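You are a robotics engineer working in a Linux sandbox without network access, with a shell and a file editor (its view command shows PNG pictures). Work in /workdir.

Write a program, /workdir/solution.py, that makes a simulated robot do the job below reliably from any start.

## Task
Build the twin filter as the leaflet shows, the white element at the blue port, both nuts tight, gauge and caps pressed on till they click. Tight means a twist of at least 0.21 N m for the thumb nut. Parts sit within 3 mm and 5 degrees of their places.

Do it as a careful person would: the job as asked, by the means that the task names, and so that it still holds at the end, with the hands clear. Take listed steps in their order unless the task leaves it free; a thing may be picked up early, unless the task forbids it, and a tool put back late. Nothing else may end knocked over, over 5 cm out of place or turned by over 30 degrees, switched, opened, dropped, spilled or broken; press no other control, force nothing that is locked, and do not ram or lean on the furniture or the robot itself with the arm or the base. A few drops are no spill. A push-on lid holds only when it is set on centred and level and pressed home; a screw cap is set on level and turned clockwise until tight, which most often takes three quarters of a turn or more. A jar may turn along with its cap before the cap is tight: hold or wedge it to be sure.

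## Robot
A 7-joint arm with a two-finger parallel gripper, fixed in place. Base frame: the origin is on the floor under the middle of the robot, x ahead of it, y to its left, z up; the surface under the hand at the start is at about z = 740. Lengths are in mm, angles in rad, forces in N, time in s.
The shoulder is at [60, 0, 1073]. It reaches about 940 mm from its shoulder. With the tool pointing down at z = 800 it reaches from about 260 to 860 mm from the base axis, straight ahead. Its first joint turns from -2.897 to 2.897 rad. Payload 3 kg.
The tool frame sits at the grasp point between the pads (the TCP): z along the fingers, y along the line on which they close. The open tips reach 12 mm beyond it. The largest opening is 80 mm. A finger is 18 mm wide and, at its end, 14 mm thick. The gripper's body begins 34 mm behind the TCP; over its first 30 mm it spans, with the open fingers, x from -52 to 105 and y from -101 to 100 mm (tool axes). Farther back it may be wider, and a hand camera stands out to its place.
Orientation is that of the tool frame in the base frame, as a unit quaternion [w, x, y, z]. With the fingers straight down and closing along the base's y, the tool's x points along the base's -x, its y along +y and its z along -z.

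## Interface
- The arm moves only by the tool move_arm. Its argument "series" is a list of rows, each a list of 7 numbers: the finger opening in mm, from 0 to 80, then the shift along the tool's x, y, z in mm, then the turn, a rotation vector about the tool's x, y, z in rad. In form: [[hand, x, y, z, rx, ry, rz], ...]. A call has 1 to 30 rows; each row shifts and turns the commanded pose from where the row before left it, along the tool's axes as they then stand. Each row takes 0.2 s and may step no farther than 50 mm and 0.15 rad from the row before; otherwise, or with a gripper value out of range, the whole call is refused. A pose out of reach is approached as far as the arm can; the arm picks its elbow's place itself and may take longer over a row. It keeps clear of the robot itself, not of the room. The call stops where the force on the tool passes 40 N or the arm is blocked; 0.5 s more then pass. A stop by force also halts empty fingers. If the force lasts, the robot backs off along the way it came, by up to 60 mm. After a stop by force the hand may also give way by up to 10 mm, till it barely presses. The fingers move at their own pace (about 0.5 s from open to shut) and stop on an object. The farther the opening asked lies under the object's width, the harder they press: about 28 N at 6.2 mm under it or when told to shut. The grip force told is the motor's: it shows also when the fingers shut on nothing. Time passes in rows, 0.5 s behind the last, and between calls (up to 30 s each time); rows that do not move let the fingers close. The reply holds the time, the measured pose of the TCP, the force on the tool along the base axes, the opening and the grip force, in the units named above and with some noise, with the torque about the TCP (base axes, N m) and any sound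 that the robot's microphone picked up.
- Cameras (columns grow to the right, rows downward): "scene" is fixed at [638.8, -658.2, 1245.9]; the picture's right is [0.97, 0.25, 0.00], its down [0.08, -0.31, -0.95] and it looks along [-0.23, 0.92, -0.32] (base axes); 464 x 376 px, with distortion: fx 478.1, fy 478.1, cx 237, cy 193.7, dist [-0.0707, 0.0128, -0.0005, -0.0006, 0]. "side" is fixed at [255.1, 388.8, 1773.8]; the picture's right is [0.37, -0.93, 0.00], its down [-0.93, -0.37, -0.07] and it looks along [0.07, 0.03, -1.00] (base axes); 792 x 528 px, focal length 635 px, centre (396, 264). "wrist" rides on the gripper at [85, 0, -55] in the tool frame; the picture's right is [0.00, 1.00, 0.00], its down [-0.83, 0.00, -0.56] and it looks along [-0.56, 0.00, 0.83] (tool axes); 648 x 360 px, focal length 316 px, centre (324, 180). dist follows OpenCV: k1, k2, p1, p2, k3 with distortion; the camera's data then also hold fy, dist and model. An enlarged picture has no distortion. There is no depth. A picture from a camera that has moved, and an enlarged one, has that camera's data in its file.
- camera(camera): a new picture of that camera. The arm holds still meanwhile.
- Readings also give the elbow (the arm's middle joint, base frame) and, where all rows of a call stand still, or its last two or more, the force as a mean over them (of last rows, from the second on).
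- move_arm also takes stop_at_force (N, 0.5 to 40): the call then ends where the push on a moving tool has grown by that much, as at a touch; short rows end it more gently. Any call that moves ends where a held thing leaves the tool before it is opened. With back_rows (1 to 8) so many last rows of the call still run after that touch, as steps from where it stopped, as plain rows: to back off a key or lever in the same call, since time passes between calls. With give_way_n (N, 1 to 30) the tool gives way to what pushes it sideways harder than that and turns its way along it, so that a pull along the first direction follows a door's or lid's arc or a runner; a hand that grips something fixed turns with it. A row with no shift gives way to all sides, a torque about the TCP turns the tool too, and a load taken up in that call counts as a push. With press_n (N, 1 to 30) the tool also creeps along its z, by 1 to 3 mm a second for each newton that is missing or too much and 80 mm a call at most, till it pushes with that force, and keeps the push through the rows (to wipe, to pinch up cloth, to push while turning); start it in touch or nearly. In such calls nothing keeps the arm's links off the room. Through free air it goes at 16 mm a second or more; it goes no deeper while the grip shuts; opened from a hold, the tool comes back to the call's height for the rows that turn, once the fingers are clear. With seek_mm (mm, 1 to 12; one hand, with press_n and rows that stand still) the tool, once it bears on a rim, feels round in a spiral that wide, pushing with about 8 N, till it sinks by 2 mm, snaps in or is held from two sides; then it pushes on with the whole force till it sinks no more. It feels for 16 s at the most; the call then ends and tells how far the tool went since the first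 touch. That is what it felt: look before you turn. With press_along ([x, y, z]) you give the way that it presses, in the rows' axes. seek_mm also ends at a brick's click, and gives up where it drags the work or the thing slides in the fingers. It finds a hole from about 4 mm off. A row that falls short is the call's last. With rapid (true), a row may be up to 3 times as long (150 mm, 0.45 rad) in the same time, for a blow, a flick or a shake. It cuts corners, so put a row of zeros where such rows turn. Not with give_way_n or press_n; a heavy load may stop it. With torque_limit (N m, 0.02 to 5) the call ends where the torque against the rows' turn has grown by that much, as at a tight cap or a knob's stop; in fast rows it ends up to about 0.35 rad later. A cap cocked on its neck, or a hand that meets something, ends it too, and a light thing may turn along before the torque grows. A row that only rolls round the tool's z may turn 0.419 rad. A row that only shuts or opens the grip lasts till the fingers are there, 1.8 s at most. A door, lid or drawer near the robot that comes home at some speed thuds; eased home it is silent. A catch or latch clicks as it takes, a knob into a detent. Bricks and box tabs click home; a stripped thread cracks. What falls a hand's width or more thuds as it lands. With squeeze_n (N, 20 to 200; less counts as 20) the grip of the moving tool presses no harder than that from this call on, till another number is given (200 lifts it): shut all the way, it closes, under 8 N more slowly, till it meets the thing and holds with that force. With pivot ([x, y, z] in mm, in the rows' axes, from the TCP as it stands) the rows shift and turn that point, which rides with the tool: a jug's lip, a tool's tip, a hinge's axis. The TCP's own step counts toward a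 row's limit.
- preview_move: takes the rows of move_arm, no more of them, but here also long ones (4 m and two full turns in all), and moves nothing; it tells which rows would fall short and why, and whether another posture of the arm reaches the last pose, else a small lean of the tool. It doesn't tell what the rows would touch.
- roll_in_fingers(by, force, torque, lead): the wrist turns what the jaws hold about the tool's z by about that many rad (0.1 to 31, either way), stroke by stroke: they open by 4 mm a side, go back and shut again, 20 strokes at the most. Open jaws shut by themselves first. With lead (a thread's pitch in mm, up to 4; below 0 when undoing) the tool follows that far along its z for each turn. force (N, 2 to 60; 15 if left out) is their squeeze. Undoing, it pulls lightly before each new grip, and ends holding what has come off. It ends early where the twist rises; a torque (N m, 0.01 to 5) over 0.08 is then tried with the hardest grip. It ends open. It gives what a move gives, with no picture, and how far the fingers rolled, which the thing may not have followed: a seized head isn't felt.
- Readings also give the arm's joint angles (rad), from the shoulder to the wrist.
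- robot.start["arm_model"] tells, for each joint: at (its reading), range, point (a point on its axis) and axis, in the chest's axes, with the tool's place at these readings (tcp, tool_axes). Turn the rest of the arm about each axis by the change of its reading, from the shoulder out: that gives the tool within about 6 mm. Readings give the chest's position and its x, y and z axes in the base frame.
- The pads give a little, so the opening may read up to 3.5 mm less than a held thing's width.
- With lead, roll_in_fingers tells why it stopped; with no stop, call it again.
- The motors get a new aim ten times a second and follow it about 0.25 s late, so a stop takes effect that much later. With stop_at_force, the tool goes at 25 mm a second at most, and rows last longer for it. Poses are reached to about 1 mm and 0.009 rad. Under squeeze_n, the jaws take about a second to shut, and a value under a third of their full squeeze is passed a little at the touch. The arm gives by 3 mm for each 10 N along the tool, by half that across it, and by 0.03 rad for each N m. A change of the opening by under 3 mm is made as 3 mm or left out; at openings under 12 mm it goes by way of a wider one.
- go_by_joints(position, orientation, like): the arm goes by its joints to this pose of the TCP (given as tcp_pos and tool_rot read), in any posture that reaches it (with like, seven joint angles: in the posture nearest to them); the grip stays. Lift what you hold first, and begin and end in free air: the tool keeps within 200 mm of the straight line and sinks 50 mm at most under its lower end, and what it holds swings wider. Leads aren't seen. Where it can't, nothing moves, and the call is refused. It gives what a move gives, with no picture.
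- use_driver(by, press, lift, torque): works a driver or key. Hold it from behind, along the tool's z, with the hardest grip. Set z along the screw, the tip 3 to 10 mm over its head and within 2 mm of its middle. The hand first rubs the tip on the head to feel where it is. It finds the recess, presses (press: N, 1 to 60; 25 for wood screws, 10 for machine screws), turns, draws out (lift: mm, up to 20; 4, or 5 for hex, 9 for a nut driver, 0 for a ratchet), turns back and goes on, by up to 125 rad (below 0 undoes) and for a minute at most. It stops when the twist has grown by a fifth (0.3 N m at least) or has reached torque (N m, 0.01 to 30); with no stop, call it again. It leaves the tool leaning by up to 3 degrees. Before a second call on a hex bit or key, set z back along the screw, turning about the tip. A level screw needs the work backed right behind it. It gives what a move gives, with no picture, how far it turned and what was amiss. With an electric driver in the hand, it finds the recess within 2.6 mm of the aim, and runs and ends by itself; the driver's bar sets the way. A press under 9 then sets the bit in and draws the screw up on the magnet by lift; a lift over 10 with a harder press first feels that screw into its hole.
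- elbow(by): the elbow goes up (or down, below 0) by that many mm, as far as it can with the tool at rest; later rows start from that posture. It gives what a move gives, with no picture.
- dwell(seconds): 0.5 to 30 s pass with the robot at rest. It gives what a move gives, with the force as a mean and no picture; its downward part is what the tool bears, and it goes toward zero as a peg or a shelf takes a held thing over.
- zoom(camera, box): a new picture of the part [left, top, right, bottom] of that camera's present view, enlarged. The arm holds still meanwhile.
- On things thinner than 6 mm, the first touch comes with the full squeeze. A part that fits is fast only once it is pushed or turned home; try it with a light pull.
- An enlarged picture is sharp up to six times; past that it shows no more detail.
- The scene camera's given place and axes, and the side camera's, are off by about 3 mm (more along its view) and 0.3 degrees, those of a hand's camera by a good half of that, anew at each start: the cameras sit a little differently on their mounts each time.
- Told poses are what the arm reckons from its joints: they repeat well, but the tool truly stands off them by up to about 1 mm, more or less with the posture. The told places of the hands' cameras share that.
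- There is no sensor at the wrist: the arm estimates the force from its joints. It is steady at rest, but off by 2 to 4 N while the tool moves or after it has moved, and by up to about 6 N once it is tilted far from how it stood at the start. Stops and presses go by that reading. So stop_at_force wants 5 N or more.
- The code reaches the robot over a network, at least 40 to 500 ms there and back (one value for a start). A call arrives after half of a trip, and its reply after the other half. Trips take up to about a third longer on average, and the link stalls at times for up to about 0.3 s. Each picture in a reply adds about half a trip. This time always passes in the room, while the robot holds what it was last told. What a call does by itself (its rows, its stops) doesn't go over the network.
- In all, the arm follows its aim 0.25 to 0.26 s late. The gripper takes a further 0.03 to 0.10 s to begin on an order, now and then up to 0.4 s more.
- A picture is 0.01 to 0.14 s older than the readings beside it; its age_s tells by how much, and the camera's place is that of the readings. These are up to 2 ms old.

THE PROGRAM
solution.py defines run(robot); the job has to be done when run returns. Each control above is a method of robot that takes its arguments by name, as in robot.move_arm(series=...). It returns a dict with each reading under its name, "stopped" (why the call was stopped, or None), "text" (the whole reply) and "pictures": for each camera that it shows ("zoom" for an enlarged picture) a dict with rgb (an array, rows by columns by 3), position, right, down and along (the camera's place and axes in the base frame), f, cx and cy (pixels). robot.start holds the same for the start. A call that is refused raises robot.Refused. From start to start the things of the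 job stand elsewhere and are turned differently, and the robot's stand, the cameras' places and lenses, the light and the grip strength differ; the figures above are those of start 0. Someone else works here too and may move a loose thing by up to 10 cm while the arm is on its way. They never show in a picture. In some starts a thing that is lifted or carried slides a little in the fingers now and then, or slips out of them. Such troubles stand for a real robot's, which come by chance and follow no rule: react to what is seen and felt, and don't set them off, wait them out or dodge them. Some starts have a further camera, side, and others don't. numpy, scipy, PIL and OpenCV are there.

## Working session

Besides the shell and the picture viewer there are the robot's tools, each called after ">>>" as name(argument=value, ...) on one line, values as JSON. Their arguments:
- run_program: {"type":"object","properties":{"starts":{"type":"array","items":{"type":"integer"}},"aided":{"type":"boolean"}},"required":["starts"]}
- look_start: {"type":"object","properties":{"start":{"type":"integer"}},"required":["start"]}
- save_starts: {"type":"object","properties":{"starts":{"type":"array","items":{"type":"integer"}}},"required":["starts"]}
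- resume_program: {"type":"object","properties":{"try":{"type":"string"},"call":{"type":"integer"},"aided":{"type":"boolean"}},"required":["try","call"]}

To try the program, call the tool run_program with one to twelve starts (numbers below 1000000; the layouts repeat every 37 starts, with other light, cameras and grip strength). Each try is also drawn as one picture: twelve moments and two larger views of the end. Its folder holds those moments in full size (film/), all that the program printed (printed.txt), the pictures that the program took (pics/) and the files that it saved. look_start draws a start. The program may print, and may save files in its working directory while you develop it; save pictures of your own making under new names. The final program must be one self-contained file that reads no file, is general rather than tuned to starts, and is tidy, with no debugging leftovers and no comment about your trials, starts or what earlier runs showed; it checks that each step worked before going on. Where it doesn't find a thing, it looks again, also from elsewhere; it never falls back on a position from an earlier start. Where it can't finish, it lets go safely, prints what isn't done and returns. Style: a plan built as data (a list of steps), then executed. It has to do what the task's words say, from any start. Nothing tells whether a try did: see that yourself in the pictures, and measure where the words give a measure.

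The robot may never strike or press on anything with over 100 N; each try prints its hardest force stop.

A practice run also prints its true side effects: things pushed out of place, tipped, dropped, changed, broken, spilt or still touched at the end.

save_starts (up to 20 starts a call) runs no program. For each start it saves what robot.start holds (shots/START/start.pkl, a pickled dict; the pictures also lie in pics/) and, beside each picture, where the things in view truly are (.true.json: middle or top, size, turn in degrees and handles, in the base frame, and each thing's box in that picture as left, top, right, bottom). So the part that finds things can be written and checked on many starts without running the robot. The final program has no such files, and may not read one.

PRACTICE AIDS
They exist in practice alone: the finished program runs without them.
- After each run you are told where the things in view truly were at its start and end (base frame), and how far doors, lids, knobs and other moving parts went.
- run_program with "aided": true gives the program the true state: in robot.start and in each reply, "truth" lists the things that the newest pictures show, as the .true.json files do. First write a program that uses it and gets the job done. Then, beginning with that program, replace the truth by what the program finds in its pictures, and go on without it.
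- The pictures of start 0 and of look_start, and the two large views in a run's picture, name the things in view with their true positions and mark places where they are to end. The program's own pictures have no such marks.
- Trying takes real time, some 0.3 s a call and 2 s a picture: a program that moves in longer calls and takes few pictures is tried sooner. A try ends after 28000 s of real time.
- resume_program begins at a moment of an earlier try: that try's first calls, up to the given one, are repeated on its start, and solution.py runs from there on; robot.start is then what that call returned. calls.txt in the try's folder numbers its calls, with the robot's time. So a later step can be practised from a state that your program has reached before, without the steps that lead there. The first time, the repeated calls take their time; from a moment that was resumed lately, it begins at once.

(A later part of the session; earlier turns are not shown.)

>>> run_program(starts=[0,3,4,5,8,9,11,13,14,17])

```text
start 0: the program ran to its end; ended at 50 s after 159 calls; force stops 0; side effects: none; picture: runs/009_start0/film.png
truly, at the start (base frame, mm): filter manifold middle [310.0, 423.0, 802.0], turned -45.0 degrees; seal ring middle [414.0, 590.0, 755.0], turned -52.0 degrees; support core middle [216.0, 308.0, 767.0], turned -69.0 degrees; white filter element middle [439.0, 272.0, 767.0], turned -27.0 degrees; polished tube middle [148.0, 436.0, 775.0], turned -123.0 degrees; tube lid middle [16.0, 565.0, 748.0], turned 36.0 degrees; seal ring middle [462.0, 529.0, 755.0], turned -52.0 degrees; support core middle [449.0, 166.0, 767.0], turned 115.0 degrees; black filter element middle [172.0, 610.0, 767.0], turned 28.0 degrees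; polished tube middle [547.0, 301.0, 775.0], turned 160.0 degrees; tube lid middle [302.0, 222.0, 748.0], turned 88.0 degrees; thumb nut middle [298.0, 618.0, 749.0], turned -25.0 degrees; blue port cap middle [367.0, 650.0, 751.0], turned 63.0 degrees; thumb nut middle [589.0, 430.0, 749.0], turned -79.0 degrees; red port cap middle [553.0, 498.0, 751.0], turned 36.0 degrees; pressure gauge middle [636.0, 474.0, 756.0], turned -23.0 degrees
truly, at the end (base frame, mm): filter manifold middle [310.0, 423.0, 802.0], turned -45.0 degrees; seal ring middle [414.0, 590.0, 755.0], turned -52.0 degrees; support core middle [216.0, 308.0, 767.0], turned -69.0 degrees; white filter element middle [439.0, 272.0, 767.0], turned -27.0 degrees; polished tube middle [148.0, 436.0, 775.0], turned -123.0 degrees; tube lid middle [16.0, 565.0, 748.0], turned 36.0 degrees; seal ring middle [462.0, 529.0, 755.0], turned -52.0 degrees; support core middle [449.0, 166.0, 767.0], turned 115.0 degrees; black filter element middle [172.0, 610.0, 767.0], turned 28.0 degrees; polished tube middle [547.0, 301.0, 775.0], turned 160.0 degrees; tube lid middle [302.0, 222.0, 748.0], turned 88.0 degrees; thumb nut middle [298.0, 618.0, 749.0], turned -25.0 degrees; blue port cap middle [367.0, 650.0, 751.0], turned 63.0 degrees; thumb nut middle [589.0, 430.0, 749.0], turned -79.0 degrees; red port cap middle [553.0, 498.0, 751.0], turned 36.0 degrees; pressure gauge middle [636.0, 474.0, 756.0], turned -23.0 degrees

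start 3: the program ran to its end; ended at 29 s after 49 calls; force stops 0; side effects: none; picture: runs/009_start3/film.png
truly, at the start (base frame, mm): filter manifold middle [274.0, 387.0, 802.0], turned -45.0 degrees; seal ring middle [303.0, 579.0, 755.0], turned -22.0 degrees; support core middle [53.0, 523.0, 767.0], turned 140.0 degrees; white filter element middle [433.0, 119.0, 767.0], turned -119.0 degrees; polished tube middle [196.0, 691.0, 775.0], turned 133.0 degrees; tube lid middle [82.0, 691.0, 748.0], turned 130.0 degrees; seal ring middle [376.0, 550.0, 755.0], turned -22.0 degrees; support core middle [383.0, 407.0, 767.0], turned -22.0 degrees; black filter element middle [91.0, 425.0, 767.0], turned -25.0 degrees; polished tube middle [265.0, 222.0, 775.0], turned 28.0 degrees; tube lid middle [486.0, 351.0, 748.0], turned 133.0 degrees; thumb nut middle [266.0, 718.0, 749.0], turned 19.0 degrees; blue port cap middle [300.0, 472.0, 751.0], turned -63.0 degrees; thumb nut middle [534.0, 259.0, 749.0], turned 115.0 degrees; red port cap middle [409.0, 442.0, 751.0], turned -159.0 degrees; pressure gauge middle [594.0, 204.0, 756.0], turned 59.0 degrees
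truly, at the end (base frame, mm): filter manifold middle [274.0, 387.0, 802.0], turned -45.0 degrees; seal ring middle [303.0, 579.0, 755.0], turned -22.0 degrees; support core middle [53.0, 523.0, 767.0], turned 140.0 degrees; white filter element middle [433.0, 119.0, 767.0], turned -119.0 degrees; polished tube middle [196.0, 691.0, 775.0], turned 133.0 degrees; tube lid middle [82.0, 691.0, 748.0], turned 130.0 degrees; seal ring middle [376.0, 550.0, 755.0], turned -22.0 degrees; support core middle [383.0, 407.0, 767.0], turned -22.0 degrees; black filter element middle [91.0, 425.0, 767.0], turned -25.0 degrees; polished tube middle [265.0, 222.0, 775.0], turned 28.0 degrees; tube lid middle [486.0, 351.0, 748.0], turned 133.0 degrees; thumb nut middle [266.0, 718.0, 749.0], turned 19.0 degrees; blue port cap middle [300.0, 472.0, 751.0], turned -63.0 degrees; thumb nut middle [534.0, 259.0, 749.0], turned 115.0 degrees; red port cap middle [409.0, 442.0, 751.0], turned -159.0 degrees; pressure gauge middle [594.0, 204.0, 756.0], turned 59.0 degrees

start 4: the program ran to its end; ended at 22 s after 49 calls; force stops 0; side effects: none; picture: runs/009_start4/film.png
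truly, at the start (base frame, mm): filter manifold middle [326.0, 384.0, 802.0], turned 148.0 degrees; seal ring middle [438.0, 550.0, 755.0], turned -45.0 degrees; support core middle [126.0, 521.0, 767.0], turned 158.0 degrees; white filter element middle [537.0, 292.0, 767.0], turned 85.0 degrees; polished tube middle [384.0, 813.0, 775.0], turned -54.0 degrees; tube lid middle [98.0, 765.0, 748.0], turned 172.0 degrees; seal ring middle [493.0, 495.0, 755.0], turned -45.0 degrees; support core middle [625.0, 320.0, 767.0], turned 43.0 degrees; black filter element middle [241.0, 636.0, 767.0], turned 94.0 degrees; polished tube middle [585.0, 215.0, 775.0], turned 39.0 degrees; tube lid middle [507.0, 121.0, 748.0], turned -50.0 degrees; thumb nut middle [298.0, 740.0, 749.0], turned 22.0 degrees; blue port cap middle [349.0, 637.0, 751.0], turned 13.0 degrees; thumb nut middle [506.0, 390.0, 749.0], turned 173.0 degrees; red port cap middle [656.0, 459.0, 751.0], turned -72.0 degrees; pressure gauge middle [670.0, 384.0, 756.0], turned 79.0 degrees
truly, at the end (base frame, mm): filter manifold middle [326.0, 384.0, 802.0], turned 148.0 degrees; seal ring middle [438.0, 550.0, 755.0], turned -45.0 degrees; support core middle [126.0, 521.0, 767.0], turned 158.0 degrees; white filter element middle [537.0, 292.0, 767.0], turned 85.0 degrees; polished tube middle [384.0, 813.0, 775.0], turned -54.0 degrees; tube lid middle [98.0, 765.0, 748.0], turned 172.0 degrees; seal ring middle [493.0, 495.0, 755.0], turned -45.0 degrees; support core middle [625.0, 320.0, 767.0], turned 43.0 degrees; black filter element middle [241.0, 636.0, 767.0], turned 94.0 degrees; polished tube middle [585.0, 215.0, 775.0], turned 39.0 degrees; tube lid middle [507.0, 121.0, 748.0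], turned -50.0 degrees; thumb nut middle [298.0, 740.0, 749.0], turned 22.0 degrees; blue port cap middle [349.0, 637.0, 751.0], turned 13.0 degrees; thumb nut middle [506.0, 390.0, 749.0], turned 173.0 degrees; red port cap middle [656.0, 459.0, 751.0], turned -72.0 degrees; pressure gauge middle [670.0, 384.0, 756.0], turned 79.0 degrees

start 5: the program ran to its end; ended at 27 s after 49 calls; force stops 0; side effects: none; picture: runs/009_start5/film.png
truly, at the start (base frame, mm): filter manifold middle [524.0, 137.0, 802.0], turned -91.0 degrees; seal ring middle [664.0, 131.0, 755.0], turned -107.0 degrees; support core middle [406.0, 221.0, 767.0], turned 2.0 degrees; white filter element middle [595.0, -117.0, 767.0], turned 120.0 degrees; polished tube middle [713.0, 330.0, 775.0], turned 18.0 degrees; tube lid middle [496.0, 477.0, 748.0], turned -12.0 degrees; seal ring middle [640.0, 56.0, 755.0], turned -107.0 degrees; support core middle [467.0, -79.0, 767.0], turned 36.0 degrees; black filter element middle [481.0, 341.0, 767.0], turned -32.0 degrees; polished tube middle [698.0, -325.0, 775.0], turned 119.0 degrees; tube lid middle [409.0, -203.0, 748.0], turned 41.0 degrees; thumb nut middle [630.0, 308.0, 749.0], turned -116.0 degrees; blue port cap middle [648.0, 227.0, 751.0], turned -1.0 degrees; thumb nut middle [755.0, -124.0, 749.0], turned 49.0 degrees; red port cap middle [636.0, -30.0, 751.0], turned 132.0 degrees; pressure gauge middle [512.0, -253.0, 756.0], turned 105.0 degrees
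truly, at the end (base frame, mm): filter manifold middle [524.0, 137.0, 802.0], turned -91.0 degrees; seal ring middle [664.0, 131.0, 755.0], turned -107.0 degrees; support core middle [406.0, 221.0, 767.0], turned 2.0 degrees; white filter element middle [595.0, -117.0, 767.0], turned 120.0 degrees; polished tube middle [713.0, 330.0, 775.0], turned 18.0 degrees; tube lid middle [496.0, 477.0, 748.0], turned -12.0 degrees; seal ring middle [640.0, 56.0, 755.0], turned -107.0 degrees; support core middle [467.0, -79.0, 767.0], turned 36.0 degrees; black filter element middle [481.0, 341.0, 767.0], turned -32.0 degrees; polished tube middle [698.0, -325.0, 775.0], turned 119.0 degrees; tube lid middle [409.0, -203.0, 748.0], turned 41.0 degrees; thumb nut middle [630.0, 308.0, 749.0], turned -116.0 degrees; blue port cap middle [648.0, 227.0, 751.0], turned -1.0 degrees; thumb nut middle [755.0, -124.0, 749.0], turned 49.0 degrees; red port cap middle [636.0, -30.0, 751.0], turned 132.0 degrees; pressure gauge middle [512.0, -253.0, 756.0], turned 105.0 degrees

start 8: the program ran to its end; ended at 23 s after 49 calls; force stops 0; side effects: none; picture: runs/009_start8/film.png
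truly, at the start (base frame, mm): filter manifold middle [387.0, -253.0, 802.0], turned -131.0 degrees; seal ring middle [530.0, -361.0, 755.0], turned -118.0 degrees; support core middle [660.0, -56.0, 767.0], turned -65.0 degrees; white filter element middle [155.0, -327.0, 767.0], turned 151.0 degrees; polished tube middle [753.0, -92.0, 775.0], turned -3.0 degrees; tube lid middle [560.0, -84.0, 748.0], turned -157.0 degrees; seal ring middle [493.0, -430.0, 755.0], turned -118.0 degrees; support core middle [465.0, -508.0, 767.0], turned 156.0 degrees; black filter element middle [467.0, 2.0, 767.0], turned 75.0 degrees; polished tube middle [265.0, -472.0, 775.0], turned 125.0 degrees; tube lid middle [94.0, -389.0, 748.0], turned -49.0 degrees; thumb nut middle [634.0, -297.0, 749.0], turned 35.0 degrees; blue port cap middle [516.0, -261.0, 751.0], turned -35.0 degrees; thumb nut middle [293.0, -633.0, 749.0], turned 35.0 degrees; red port cap middle [364.0, -501.0, 751.0], turned 81.0 degrees; pressure gauge middle [217.0, -712.0, 756.0], turned -11.0 degrees
truly, at the end (base frame, mm): filter manifold middle [387.0, -253.0, 802.0], turned -131.0 degrees; seal ring middle [530.0, -361.0, 755.0], turned -118.0 degrees; support core middle [660.0, -56.0, 767.0], turned -65.0 degrees; white filter element middle [155.0, -327.0, 767.0], turned 151.0 degrees; polished tube middle [753.0, -92.0, 775.0], turned -3.0 degrees; tube lid middle [560.0, -84.0, 748.0], turned -157.0 degrees; seal ring middle [493.0, -430.0, 755.0], turned -118.0 degrees; support core middle [465.0, -508.0, 767.0], turned 156.0 degrees; black filter element middle [467.0, 2.0, 767.0], turned 75.0 degrees; polished tube middle [265.0, -472.0, 775.0], turned 125.0 degrees; tube lid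 middle [94.0, -389.0, 748.0], turned -49.0 degrees; thumb nut middle [634.0, -297.0, 749.0], turned 35.0 degrees; blue port cap middle [516.0, -261.0, 751.0], turned -35.0 degrees; thumb nut middle [293.0, -633.0, 749.0], turned 35.0 degrees; red port cap middle [364.0, -501.0, 751.0], turned 81.0 degrees; pressure gauge middle [217.0, -712.0, 756.0], turned -11.0 degrees

start 9: the program ran to its end; ended at 23 s after 49 calls; force stops 0; side effects: none; picture: runs/009_start9/film.png
truly, at the start (base frame, mm): filter manifold middle [326.0, 439.0, 802.0], turned 140.0 degrees; seal ring middle [415.0, 587.0, 755.0], turned -48.0 degrees; support core middle [37.0, 597.0, 767.0], turned -140.0 degrees; white filter element middle [473.0, 246.0, 767.0], turned -18.0 degrees; polished tube middle [175.0, 753.0, 775.0], turned -156.0 degrees; tube lid middle [212.0, 368.0, 748.0], turned -123.0 degrees; seal ring middle [467.0, 529.0, 755.0], turned -48.0 degrees; support core middle [643.0, 211.0, 767.0], turned -27.0 degrees; black filter element middle [120.0, 550.0, 767.0], turned 54.0 degrees; polished tube middle [491.0, 89.0, 775.0], turned -128.0 degrees; tube lid middle [356.0, 196.0, 748.0], turned 56.0 degrees; thumb nut middle [353.0, 687.0, 749.0], turned 73.0 degrees; blue port cap middle [214.0, 618.0, 751.0], turned 99.0 degrees; thumb nut middle [507.0, 352.0, 749.0], turned -136.0 degrees; red port cap middle [580.0, 462.0, 751.0], turned -171.0 degrees; pressure gauge middle [655.0, 322.0, 756.0], turned 121.0 degrees
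truly, at the end (base frame, mm): filter manifold middle [326.0, 439.0, 802.0], turned 140.0 degrees; seal ring middle [415.0, 587.0, 755.0], turned -48.0 degrees; support core middle [37.0, 597.0, 767.0], turned -140.0 degrees; white filter element middle [473.0, 246.0, 767.0], turned -18.0 degrees; polished tube middle [175.0, 753.0, 775.0], turned -156.0 degrees; tube lid middle [212.0, 368.0, 748.0], turned -123.0 degrees; seal ring middle [467.0, 529.0, 755.0], turned -48.0 degrees; support core middle [643.0, 211.0, 767.0], turned -27.0 degrees; black filter element middle [120.0, 550.0, 767.0], turned 54.0 degrees; polished tube middle [491.0, 89.0, 775.0], turned -128.0 degrees; tube lid middle [356.0, 196.0, 748.0], turned 56.0 degrees; thumb nut middle [353.0, 687.0, 749.0], turned 73.0 degrees; blue port cap middle [214.0, 618.0, 751.0], turned 99.0 degrees; thumb nut middle [507.0, 352.0, 749.0], turned -136.0 degrees; red port cap middle [580.0, 462.0, 751.0], turned -171.0 degrees; pressure gauge middle [655.0, 322.0, 756.0], turned 121.0 degrees

start 11: the program ran to its end; ended at 24 s after 49 calls; force stops 0; side effects: none; picture: runs/009_start11/film.png
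truly, at the start (base frame, mm): filter manifold middle [466.0, -41.0, 802.0], turned -90.0 degrees; seal ring middle [650.0, -35.0, 755.0], turned -84.0 degrees; support core middle [419.0, 150.0, 767.0], turned 27.0 degrees; white filter element middle [365.0, -173.0, 767.0], turned 133.0 degrees; polished tube middle [378.0, 276.0, 775.0], turned 8.0 degrees; tube lid middle [675.0, 174.0, 748.0], turned 143.0 degrees; seal ring middle [658.0, -113.0, 755.0], turned -84.0 degrees; support core middle [546.0, 1.0, 767.0], turned -119.0 degrees; black filter element middle [481.0, 161.0, 767.0], turned 164.0 degrees; polished tube middle [678.0, -309.0, 775.0], turned -179.0 degrees; tube lid middle [304.0, 34.0, 748.0], turned -104.0 degrees; thumb nut middle [484.0, 267.0, 749.0], turned -100.0 degrees; blue port cap middle [575.0, 51.0, 751.0], turned -159.0 degrees; thumb nut middle [588.0, -278.0, 749.0], turned 157.0 degrees; red port cap middle [582.0, -117.0, 751.0], turned -102.0 degrees; pressure gauge middle [481.0, -353.0, 756.0], turned -78.0 degrees
truly, at the end (base frame, mm): filter manifold middle [466.0, -41.0, 802.0], turned -90.0 degrees; seal ring middle [650.0, -35.0, 755.0], turned -84.0 degrees; support core middle [419.0, 150.0, 767.0], turned 27.0 degrees; white filter element middle [365.0, -173.0, 767.0], turned 133.0 degrees; polished tube middle [378.0, 276.0, 775.0], turned 8.0 degrees; tube lid middle [675.0, 174.0, 748.0], turned 143.0 degrees; seal ring middle [658.0, -113.0, 755.0], turned -84.0 degrees; support core middle [546.0, 1.0, 767.0], turned -119.0 degrees; black filter element middle [481.0, 161.0, 767.0], turned 164.0 degrees; polished tube middle [678.0, -309.0, 775.0], turned -179.0 degrees; tube lid middle [304.0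, 34.0, 748.0], turned -104.0 degrees; thumb nut middle [484.0, 267.0, 749.0], turned -100.0 degrees; blue port cap middle [575.0, 51.0, 751.0], turned -159.0 degrees; thumb nut middle [588.0, -278.0, 749.0], turned 157.0 degrees; red port cap middle [582.0, -117.0, 751.0], turned -102.0 degrees; pressure gauge middle [481.0, -353.0, 756.0], turned -78.0 degrees

start 13: the program ran to its end; ended at 25 s after 41 calls; force stops 0; side effects: none; picture: runs/009_start13/film.png
truly, at the start (base frame, mm): filter manifold middle [376.0, 481.0, 802.0], turned 136.0 degrees; seal ring middle [515.0, 623.0, 755.0], turned -61.0 degrees; support core middle [369.0, 807.0, 767.0], turned 175.0 degrees; white filter element middle [575.0, 378.0, 767.0], turned 86.0 degrees; polished tube middle [159.0, 829.0, 775.0], turned 98.0 degrees; tube lid middle [203.0, 596.0, 748.0], turned 13.0 degrees; seal ring middle [553.0, 554.0, 755.0], turned -61.0 degrees; support core middle [543.0, 446.0, 767.0], turned -73.0 degrees; black filter element middle [281.0, 759.0, 767.0], turned -29.0 degrees; polished tube middle [518.0, 285.0, 775.0], turned -60.0 degrees; tube lid middle [708.0, 165.0, 748.0], turned -63.0 degrees; thumb nut middle [332.0, 681.0, 749.0], turned -92.0 degrees; blue port cap middle [417.0, 712.0, 751.0], turned -69.0 degrees; thumb nut middle [657.0, 487.0, 749.0], turned -51.0 degrees; red port cap middle [616.0, 445.0, 751.0], turned 131.0 degrees; pressure gauge middle [682.0, 359.0, 756.0], turned 161.0 degrees
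truly, at the end (base frame, mm): filter manifold middle [376.0, 481.0, 802.0], turned 136.0 degrees; seal ring middle [515.0, 623.0, 755.0], turned -61.0 degrees; support core middle [369.0, 807.0, 767.0], turned 175.0 degrees; white filter element middle [575.0, 378.0, 767.0], turned 86.0 degrees; polished tube middle [159.0, 829.0, 775.0], turned 98.0 degrees; tube lid middle [203.0, 596.0, 748.0], turned 13.0 degrees; seal ring middle [553.0, 554.0, 755.0], turned -61.0 degrees; support core middle [543.0, 446.0, 767.0], turned -73.0 degrees; black filter element middle [281.0, 759.0, 767.0], turned -29.0 degrees; polished tube middle [518.0, 285.0, 775.0], turned -60.0 degrees; tube lid middle [708.0, 165.0, 748.0], turned -63.0 degrees; thumb nut middle [332.0, 681.0, 749.0], turned -92.0 degrees; blue port cap middle [417.0, 712.0, 751.0], turned -69.0 degrees; thumb nut middle [657.0, 487.0, 749.0], turned -51.0 degrees; red port cap middle [616.0, 445.0, 751.0], turned 131.0 degrees; pressure gauge middle [682.0, 359.0, 756.0], turned 161.0 degrees

start 14: the program ran to its end; ended at 32 s after 41 calls; force stops 0; side effects: none; picture: runs/009_start14/film.png
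truly, at the start (base frame, mm): filter manifold middle [425.0, 414.0, 802.0], turned 137.0 degrees; seal ring middle [496.0, 525.0, 755.0], turned -26.0 degrees; support core middle [265.0, 446.0, 767.0], turned 26.0 degrees; white filter element middle [577.0, 213.0, 767.0], turned -100.0 degrees; polished tube middle [120.0, 696.0, 775.0], turned -95.0 degrees; tube lid middle [435.0, 625.0, 748.0], turned -169.0 degrees; seal ring middle [566.0, 491.0, 755.0], turned -26.0 degrees; support core middle [700.0, 299.0, 767.0], turned -126.0 degrees; black filter element middle [250.0, 507.0, 767.0], turned -37.0 degrees; polished tube middle [817.0, 242.0, 775.0], turned -41.0 degrees; tube lid middle [662.0, 118.0, 748.0], turned -118.0 degrees; thumb nut middle [345.0, 681.0, 749.0], turned -91.0 degrees; blue port cap middle [564.0, 621.0, 751.0], turned 119.0 degrees; thumb nut middle [651.0, 534.0, 749.0], turned 70.0 degrees; red port cap middle [652.0, 379.0, 751.0], turned 173.0 degrees; pressure gauge middle [860.0, 386.0, 756.0], turned 52.0 degrees
truly, at the end (base frame, mm): filter manifold middle [425.0, 414.0, 802.0], turned 137.0 degrees; seal ring middle [496.0, 525.0, 755.0], turned -26.0 degrees; support core middle [265.0, 446.0, 767.0], turned 26.0 degrees; white filter element middle [577.0, 213.0, 767.0], turned -100.0 degrees; polished tube middle [120.0, 696.0, 775.0], turned -95.0 degrees; tube lid middle [435.0, 625.0, 748.0], turned -169.0 degrees; seal ring middle [566.0, 491.0, 755.0], turned -26.0 degrees; support core middle [700.0, 299.0, 767.0], turned -126.0 degrees; black filter element middle [250.0, 507.0, 767.0], turned -37.0 degrees; polished tube middle [817.0, 242.0, 775.0], turned -41.0 degrees; tube lid middle [662.0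, 118.0, 748.0], turned -118.0 degrees; thumb nut middle [345.0, 681.0, 749.0], turned -91.0 degrees; blue port cap middle [564.0, 621.0, 751.0], turned 119.0 degrees; thumb nut middle [651.0, 534.0, 749.0], turned 70.0 degrees; red port cap middle [652.0, 379.0, 751.0], turned 173.0 degrees; pressure gauge middle [860.0, 386.0, 756.0], turned 52.0 degrees

start 17: the program ran to its end; ended at 17 s after 41 calls; force stops 0; side effects: none; picture: runs/009_start17/film.png
truly, at the start (base frame, mm): filter manifold middle [299.0, 419.0, 802.0], turned 127.0 degrees; seal ring middle [377.0, 637.0, 755.0], turned -46.0 degrees; support core middle [212.0, 733.0, 767.0], turned 116.0 degrees; white filter element middle [477.0, 278.0, 767.0], turned -10.0 degrees; polished tube middle [136.0, 724.0, 775.0], turned -137.0 degrees; tube lid middle [170.0, 617.0, 748.0], turned -168.0 degrees; seal ring middle [432.0, 582.0, 755.0], turned -46.0 degrees; support core middle [486.0, 407.0, 767.0], turned -134.0 degrees; black filter element middle [89.0, 579.0, 767.0], turned 96.0 degrees; polished tube middle [539.0, 143.0, 775.0], turned -52.0 degrees; tube lid middle [409.0, 205.0, 748.0], turned 78.0 degrees; thumb nut middle [284.0, 687.0, 749.0], turned -154.0 degrees; blue port cap middle [340.0, 532.0, 751.0], turned -48.0 degrees; thumb nut middle [608.0, 413.0, 749.0], turned 79.0 degrees; red port cap middle [575.0, 347.0, 751.0], turned -18.0 degrees; pressure gauge middle [567.0, 220.0, 756.0], turned -150.0 degrees
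truly, at the end (base frame, mm): filter manifold middle [299.0, 419.0, 802.0], turned 127.0 degrees; seal ring middle [377.0, 637.0, 755.0], turned -46.0 degrees; support core middle [212.0, 733.0, 767.0], turned 116.0 degrees; white filter element middle [477.0, 278.0, 767.0], turned -10.0 degrees; polished tube middle [136.0, 724.0, 775.0], turned -137.0 degrees; tube lid middle [170.0, 617.0, 748.0], turned -168.0 degrees; seal ring middle [432.0, 582.0, 755.0], turned -46.0 degrees; support core middle [486.0, 407.0, 767.0], turned -134.0 degrees; black filter element middle [89.0, 579.0, 767.0], turned 96.0 degrees; polished tube middle [539.0, 143.0, 775.0], turned -52.0 degrees; tube lid middle [409.0, 205.0, 748.0], turned 78.0 degrees; thumb nut middle [284.0, 687.0, 749.0], turned -154.0 degrees; blue port cap middle [340.0, 532.0, 751.0], turned -48.0 degrees; thumb nut middle [608.0, 413.0, 749.0], turned 79.0 degrees; red port cap middle [575.0, 347.0, 751.0], turned -18.0 degrees; pressure gauge middle [567.0, 220.0, 756.0], turned -150.0 degrees
```

```bash
cd /workdir; cat runs/009_start0/log.txt | cut -c1-260 | sed 's/np.float64//g'; for d in runs/009*; do echo $d $(stat -c %y $d/solution.py | cut -c12-19) $(stat -c %y $d/log.txt| cut -c12-19) $(wc -l < $d/log.txt); done
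```

```text
{'az': (1.515766042877941), 'tw': (-1.5137660415446086), 'lean': 0.0, 'r': (367.2559461737822), 'z': 1110} [-0.4 -0.5 -0.5] [1.269, -0.607, 0.215, 2.539, 0.131, 1.204, 1.396] None
{'az': (1.515766042877941), 'tw': 1.5707963267948966, 'lean': 0.597, 'r': 570, 'z': 1110} [-0.25  1.06  0.1 ] [1.478, 0.101, 0.229, 1.885, -0.627, 1.34, -1.175] None
{'az': (1.1657660428779408), 'tw': 1.5707963267948966, 'lean': 0.597, 'r': 570, 'z': 1110} [ 0.49  0.32 -0.1 ] [1.258, 0.093, 0.087, 1.895, -0.607, 1.323, -1.185] None
{'az': (0.815766042877941), 'tw': 1.5707963267948966, 'lean': 0.597, 'r': 570, 'z': 1110} [ 0.37 -0.9   0.5 ] [1.051, 0.093, -0.058, 1.895, -0.604, 1.321, -1.189] None
{'az': (0.4657660428779411), 'tw': 1.5707963267948966, 'lean': 0.597, 'r': 570, 'z': 1110} [ 0.02 -1.19 -0.5 ] [0.841, 0.093, -0.206, 1.899, -0.585, 1.311, -1.201] None
{'az': (0.11576604287794101), 'tw': 1.5707963267948966, 'lean': 0.597, 'r': 570, 'z': 1110} [-0.38  0.56  0.5 ] [0.632, 0.099, -0.349, 1.894, -0.574, 1.312, -1.208] None
{'az': (-0.23423395712205908), 'tw': 1.5707963267948966, 'lean': 0.597, 'r': 570, 'z': 1110} [ 0.57 -0.1  -0.6 ] [0.419, 0.106, -0.496, 1.899, -0.559, 1.297, -1.222] None
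{'az': 0.8, 'tw': 3.141592653589793, 'lean': 0, 'r': 600, 'z': 1050} [ 0.18 -0.81 -0.9 ] [0.909, 0.175, -0.115, 1.904, 0.019, 1.065, -3.157] None
0 would fall short: row 2 (row 2: the arm is stretched; short by 185.0 mm and 0.0 rad; no clear posture reaches the last pose from here)
0 806 would fall short: row 2 (row 2: the arm is stretched; short by 9.0 mm and 0.0 rad; no clear posture reaches the last pose from here; it does with the tool turned by [0.384, -0.367, 0.0] rad about the base axes)
0.2 would fall short: row 2 (row 2: the arm is stretched; short by 136.0 mm and 0.0 rad; no clear posture reaches the last pose from here)
0.2 842 would fall short: row 2 (row 2: the arm is stretched; short by 9.0 mm and 0.0 rad; no clear posture reaches the last pose from here)
0.4 would fall short: row 2 (row 2: the arm is stretched; short by 98.0 mm and 0.0 rad; no clear posture reaches the last pose from here)
0.4 872 would fall short: row 2 (row 2: the arm is stretched; short by 10.0 mm and 0.0 rad; no clear posture reaches the last pose from here)
0.6 would fall short: row 2 (row 2: the arm is stretched; short by 73.0 mm and 0.0 rad; no clear posture reaches the last pose from here)
0.6 890 would fall short: row 2 (row 2: the arm is stretched; short by 9.0 mm and 0.0 rad; no clear posture reaches the last pose from here)
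0.75 would fall short: row 2 (row 2: the arm is stretched; short by 63.0 mm and 0.0 rad; no clear posture reaches the last pose from here)
0.75 896 would fall short: row 2 (row 2: the arm is stretched; short by 7.0 mm and 0.0 rad; no clear posture reaches the last pose from here)
0.9 would fall short: row 2 (row 2: the arm is stretched; short by 61.0 mm and 0.0 rad; no clear posture reaches the last pose from here)
0.9 896 would fall short: row 2 (row 2: the arm is stretched; short by 6.0 mm and 0.0 rad; no clear posture reaches the last pose from here)
runs/009_start0 08:16:00 08:16:55 20
runs/009_start11 08:15:17 08:15:49 7
runs/009_start13 08:15:44 08:16:10 6
runs/009_start14 08:15:16 08:15:46 6
runs/009_start17 08:15:13 08:15:35 6
runs/009_start3 08:15:46 08:16:22 7
runs/009_start4 08:15:39 08:16:11 7
runs/009_start5 08:15:42 08:16:13 7
runs/009_start8 08:16:05 08:16:33 7
runs/009_start9 08:15:13 08:15:42 7
```

```bash
cd /workdir && ls dev runs && cat dev/m0.py
```

```text
dev:
base.py
e1.py
e2.py
e3.py
e4.py
e5.py
e6.py
fit2.py
fitgeo.py
handgrid.py
m0.py
sheet.py
truth.py

runs:
002_start0
003_start0
004_start0
005_start0
006_start0
006_start5
007_start0
008_start0
009_start0
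009_start11
009_start13
009_start14
009_start17
009_start3
009_start4
009_start5
009_start8
009_start9
import numpy as np, cv2, pickle, time, builtins
from scipy.spatial.transform import Rotation
from scipy.optimize import least_squares
np.set_printoptions(precision=2,suppress=True,linewidth=200)
_log=open('log.txt','w')
def log(*a): builtins.print(*a,file=_log,flush=True)
UP=np.array([0,0,1.])
def rot(v): return Rotation.from_rotvec(v).as_matrix()
def wrap(a): return (a+np.pi)%(2*np.pi)-np.pi
def unit(a): return np.array([np.cos(a),np.sin(a)])
def facing(yaw):
    x=np.array([*unit(yaw),0]); return np.stack([x,np.cross(-UP,x),-UP],1)
class Arm:
    def __init__(s,robot):
        s.robot=robot; s.grip=80; s.hub=np.array([60.,0]); s.read(robot.start,1)
    def read(s,r,trust):
        s.rep=r; s.p=np.array(r['tcp_pos'],float); w,*v=r['tool_rot']; s.R=Rotation.from_quat([*v,w]).as_matrix()
        if trust==1 or r['stopped'] or np.linalg.norm(s.p-s.cp)>3: s.cp,s.cR=s.p,s.R
        else:
            s.cp=s.cp+trust*(s.p-s.cp); s.cR=s.cR@rot(trust*Rotation.from_matrix(s.cR.T@s.R).as_rotvec())
        return r
    def az(s,p): return np.arctan2(*(p[:2]-s.hub)[::-1])
    def twist(s,p,R): return (np.arctan2(-R[0,1],R[1,1])+np.pi-s.az(p)+np.pi+2.35)%(2*np.pi)-2.35
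    def go(s,*way,step=45,**kw):
        p,R=s.cp,s.cR; rows=[]
        for p1,R1 in way:
            p1=np.array(p1,float); rv=Rotation.from_matrix(R.T@R1).as_rotvec()
            n=int(max(1,np.ceil(np.linalg.norm(p1-p)/step),np.ceil(np.linalg.norm(rv)/.14))); d=(p1-p)/n
            for i in range(n):
                row=[float(v) for v in (s.grip,*(R.T@d),*(rv/n))]; R=R@rot(rv/n); p=p+d; rows.append((row,p,R))
        for i in range(0,len(rows),30):
            part=rows[i:i+30]; r=s.robot.move_arm(series=[x[0] for x in part],**kw); s.cp,s.cR=part[-1][1:]
            s.read(r,0.35)
            if r['stopped']: break
        return r
    def still(s,g=None,n=1,**kw):
        if g is not None: s.grip=g
        return s.read(s.robot.move_arm(series=[[s.grip,0,0,0,0,0,0]]*n,**kw),1 if 'press_n' in kw else 0)
    def travel(s,p,yaw,z=960):
        p=np.array(p,float); R=facing(yaw); a0,a1=s.az(s.cp),s.az(p); t0,t1=s.twist(s.cp,s.cR),s.twist(p,R)
        r0,r1=np.linalg.norm(s.cp[:2]-s.hub),np.linalg.norm(p[:2]-s.hub)
        n=int(np.ceil(max(np.hypot(r1-r0,(a1-a0)*max(r0,r1))/44,abs(a1-a0+t1-t0)/.135,1)))
        way=[([*s.cp[:2],z],s.cR)]
        for f in np.arange(1,n+1)/n:
            a=a0+f*(a1-a0); way.append(([*(s.hub+(r0+f*(r1-r0))*unit(a)),z],facing(a+np.pi+t0+f*(t1-t0))))
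        return s.go(*way,(p,R))
    def show(s,tag=''):
        r=s.rep
        ex={k:v for k,v in r.items() if k not in('stopped','text','t','tcp_pos','tool_rot','wrist_force','ft_torque','finger_gap','grasp_force','joint angles','elbow','chest position','chest axes','truth','pictures',"joints allow a turn about the tool's z of",'mean force')}
        log(tag,'t',r.get('t'),s.p,'F',r.get('wrist_force'),'Tz',r['ft_torque'][2],'gap',r.get('finger_gap'),r.get('grasp_force'),r['stopped'] or '',ex or '')
    def cam(s):
        return dict(position=s.p+s.R@[85,0,-55],right=s.R@[0,1,0],down=s.R@[-.827,0,-.562],along=s.R@[-.562,0,.827],f=316.2,cx=324,cy=180)
    def zoom(s,P,half):
        c=s.cam(); d=np.array(P)-c['position']; z=d@c['along']; u=np.array([324+316.2*(d@c['right'])/z,180+316.2*(d@c['down'])/z]); h=half*316/z
        if not(10<u[0]<638 and 10<u[1]<350): return None
        r=s.robot.zoom(camera='wrist',box=[max(0,u[0]-h*1.8),max(0,u[1]-h),min(648,u[0]+h*1.8),min(360,u[1]+h)])
        s.truth=r.get('truth')
        return dict(pic=r['pictures']['zoom'],R=s.R,p=s.p)
def cam(d,x):
    p=d['pic']; C=np.stack([p['right'],p['down'],p['along']],1); R=d['R']
    return np.array(p['position'])+R@x[:3], R@rot(x[3:6]/300)@R.T@C
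def proj(d,x,P):
    o,C=cam(d,x); v=(P-o)@C; p=d['pic']
    return v[...,:2]/v[...,2:]*p['f']+[p['cx'],p['cy']]
def back(d,x,u,z):
    o,C=cam(d,x); p=d['pic']; v=np.concatenate([(u-[p['cx'],p['cy']])/p['f'],np.ones(u.shape[:-1]+(1,))],-1)@C.T
    return o+v*((z-o[2])/v[...,2:])
def find(d,c,r,z,rng):
    im=cv2.GaussianBlur(d['pic']['rgb'].astype(np.float32),(0,0),1)
    s=np.arange(-r-rng-1,r+rng+1.01,.1); X,Y=np.meshgrid(s,s)
    u=proj(d,np.zeros(6),np.stack([X+c[0],Y+c[1],X*0+z],-1))
    W=cv2.remap(im,(u-.5).astype(np.float32),None,cv2.INTER_LINEAR)
    gx,gy=cv2.Sobel(W,-1,1,0)/8,cv2.Sobel(W,-1,0,1)/8
    n=int(rng*10); h=len(s)//2; S=0
    for t in np.linspace(0,2*np.pi,60,endpoint=False):
        i,j=h+int(round(10*r*np.sin(t))),h+int(round(10*r*np.cos(t)))
        S=S+np.minimum(np.linalg.norm((gx*np.cos(t)+gy*np.sin(t))[i-n:i+n+1,j-n:j+n+1],axis=2),4)
    i,j=np.unravel_index(S.argmax(),S.shape)
    return np.array([c[0]+(j-n)/10,c[1]+(i-n)/10,z]),S.max()/60
SITES=np.array([[-118,12],[-55,12],[0,-30],[55,12],[118,12]],float)
def site(m,k): return m[:2]+SITES[k][0]*unit(m[2])+SITES[k][1]*unit(m[2]+np.pi/2)
def calibrate(a,m):
    obs=[]
    for tw in (-1.5,0,1.57,3.1):
        a.travel([*m[:2],930],a.az(m)+np.pi+tw,930)
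        for k,r,z in [(0,5.3,785),(1,3,863),(2,3.3,785),(3,3,863),(4,5.3,785)]:
            d=a.zoom([*site(m,k),z],20)
            if d:
                P,s=find(d,site(m,k),r,z,6); obs.append((d,k,z,proj(d,np.zeros(6),P)))
    def res(x): return np.concatenate([(back(d,x,u,z+x[9])[:2]-site(x[6:9],k)) for d,k,z,u in obs]+[x[:3]*.05,x[3:6]*.1,x[9:]*.1])
    r=least_squares(res,np.array([0]*6+[*m,0.]),loss='soft_l1',f_scale=.3); log('cal',r.x,np.abs(r.fun).max())
    return r.x[6:9]
def box(x0,x1,y0,y1,z0,z1):
    g=np.stack(np.meshgrid(*[np.linspace(a,b,int((b-a)/7)+2) for a,b in((x0,x1),(y0,y1),(z0,z1))],indexing='ij'),-1)
    k=np.ones(g.shape[:3],bool); k[1:-1,1:-1,:-1]=False
    return g[k]
BODY=np.vstack([box(*b) for b in [(-18,18,-102,102,-45,-34),(-21,21,-102,102,-70,-45),(-25,25,-102,102,-95,-70),(-52,-29,-16,16,-84,-46),(88,102,-13,13,-60,-49),(76,111,-13,13,-84,-57),(30,80,-6,6,-90,-72)]])
def hand(g):
    f=np.vstack([box(-9.5,9.5,0,14.5,-7,12),box(-11,11,8,21,-20,-8),box(-11,11,12,27,-34,-18)])+[0,g/2,0]
    return np.vstack([BODY,f,f*[1,-1,1]])
def clearance(p,R,g,cyl):
    P=hand(g)@R.T+p; C=np.array(cyl)
    h=np.linalg.norm(P[:,None,:2]-C[:,:2],axis=2)-C[:,2]; v=P[:,None,2]-C[:,3]
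    return np.where((h>0)&(v>0),np.hypot(h,v),np.maximum(h,v)).min()
```

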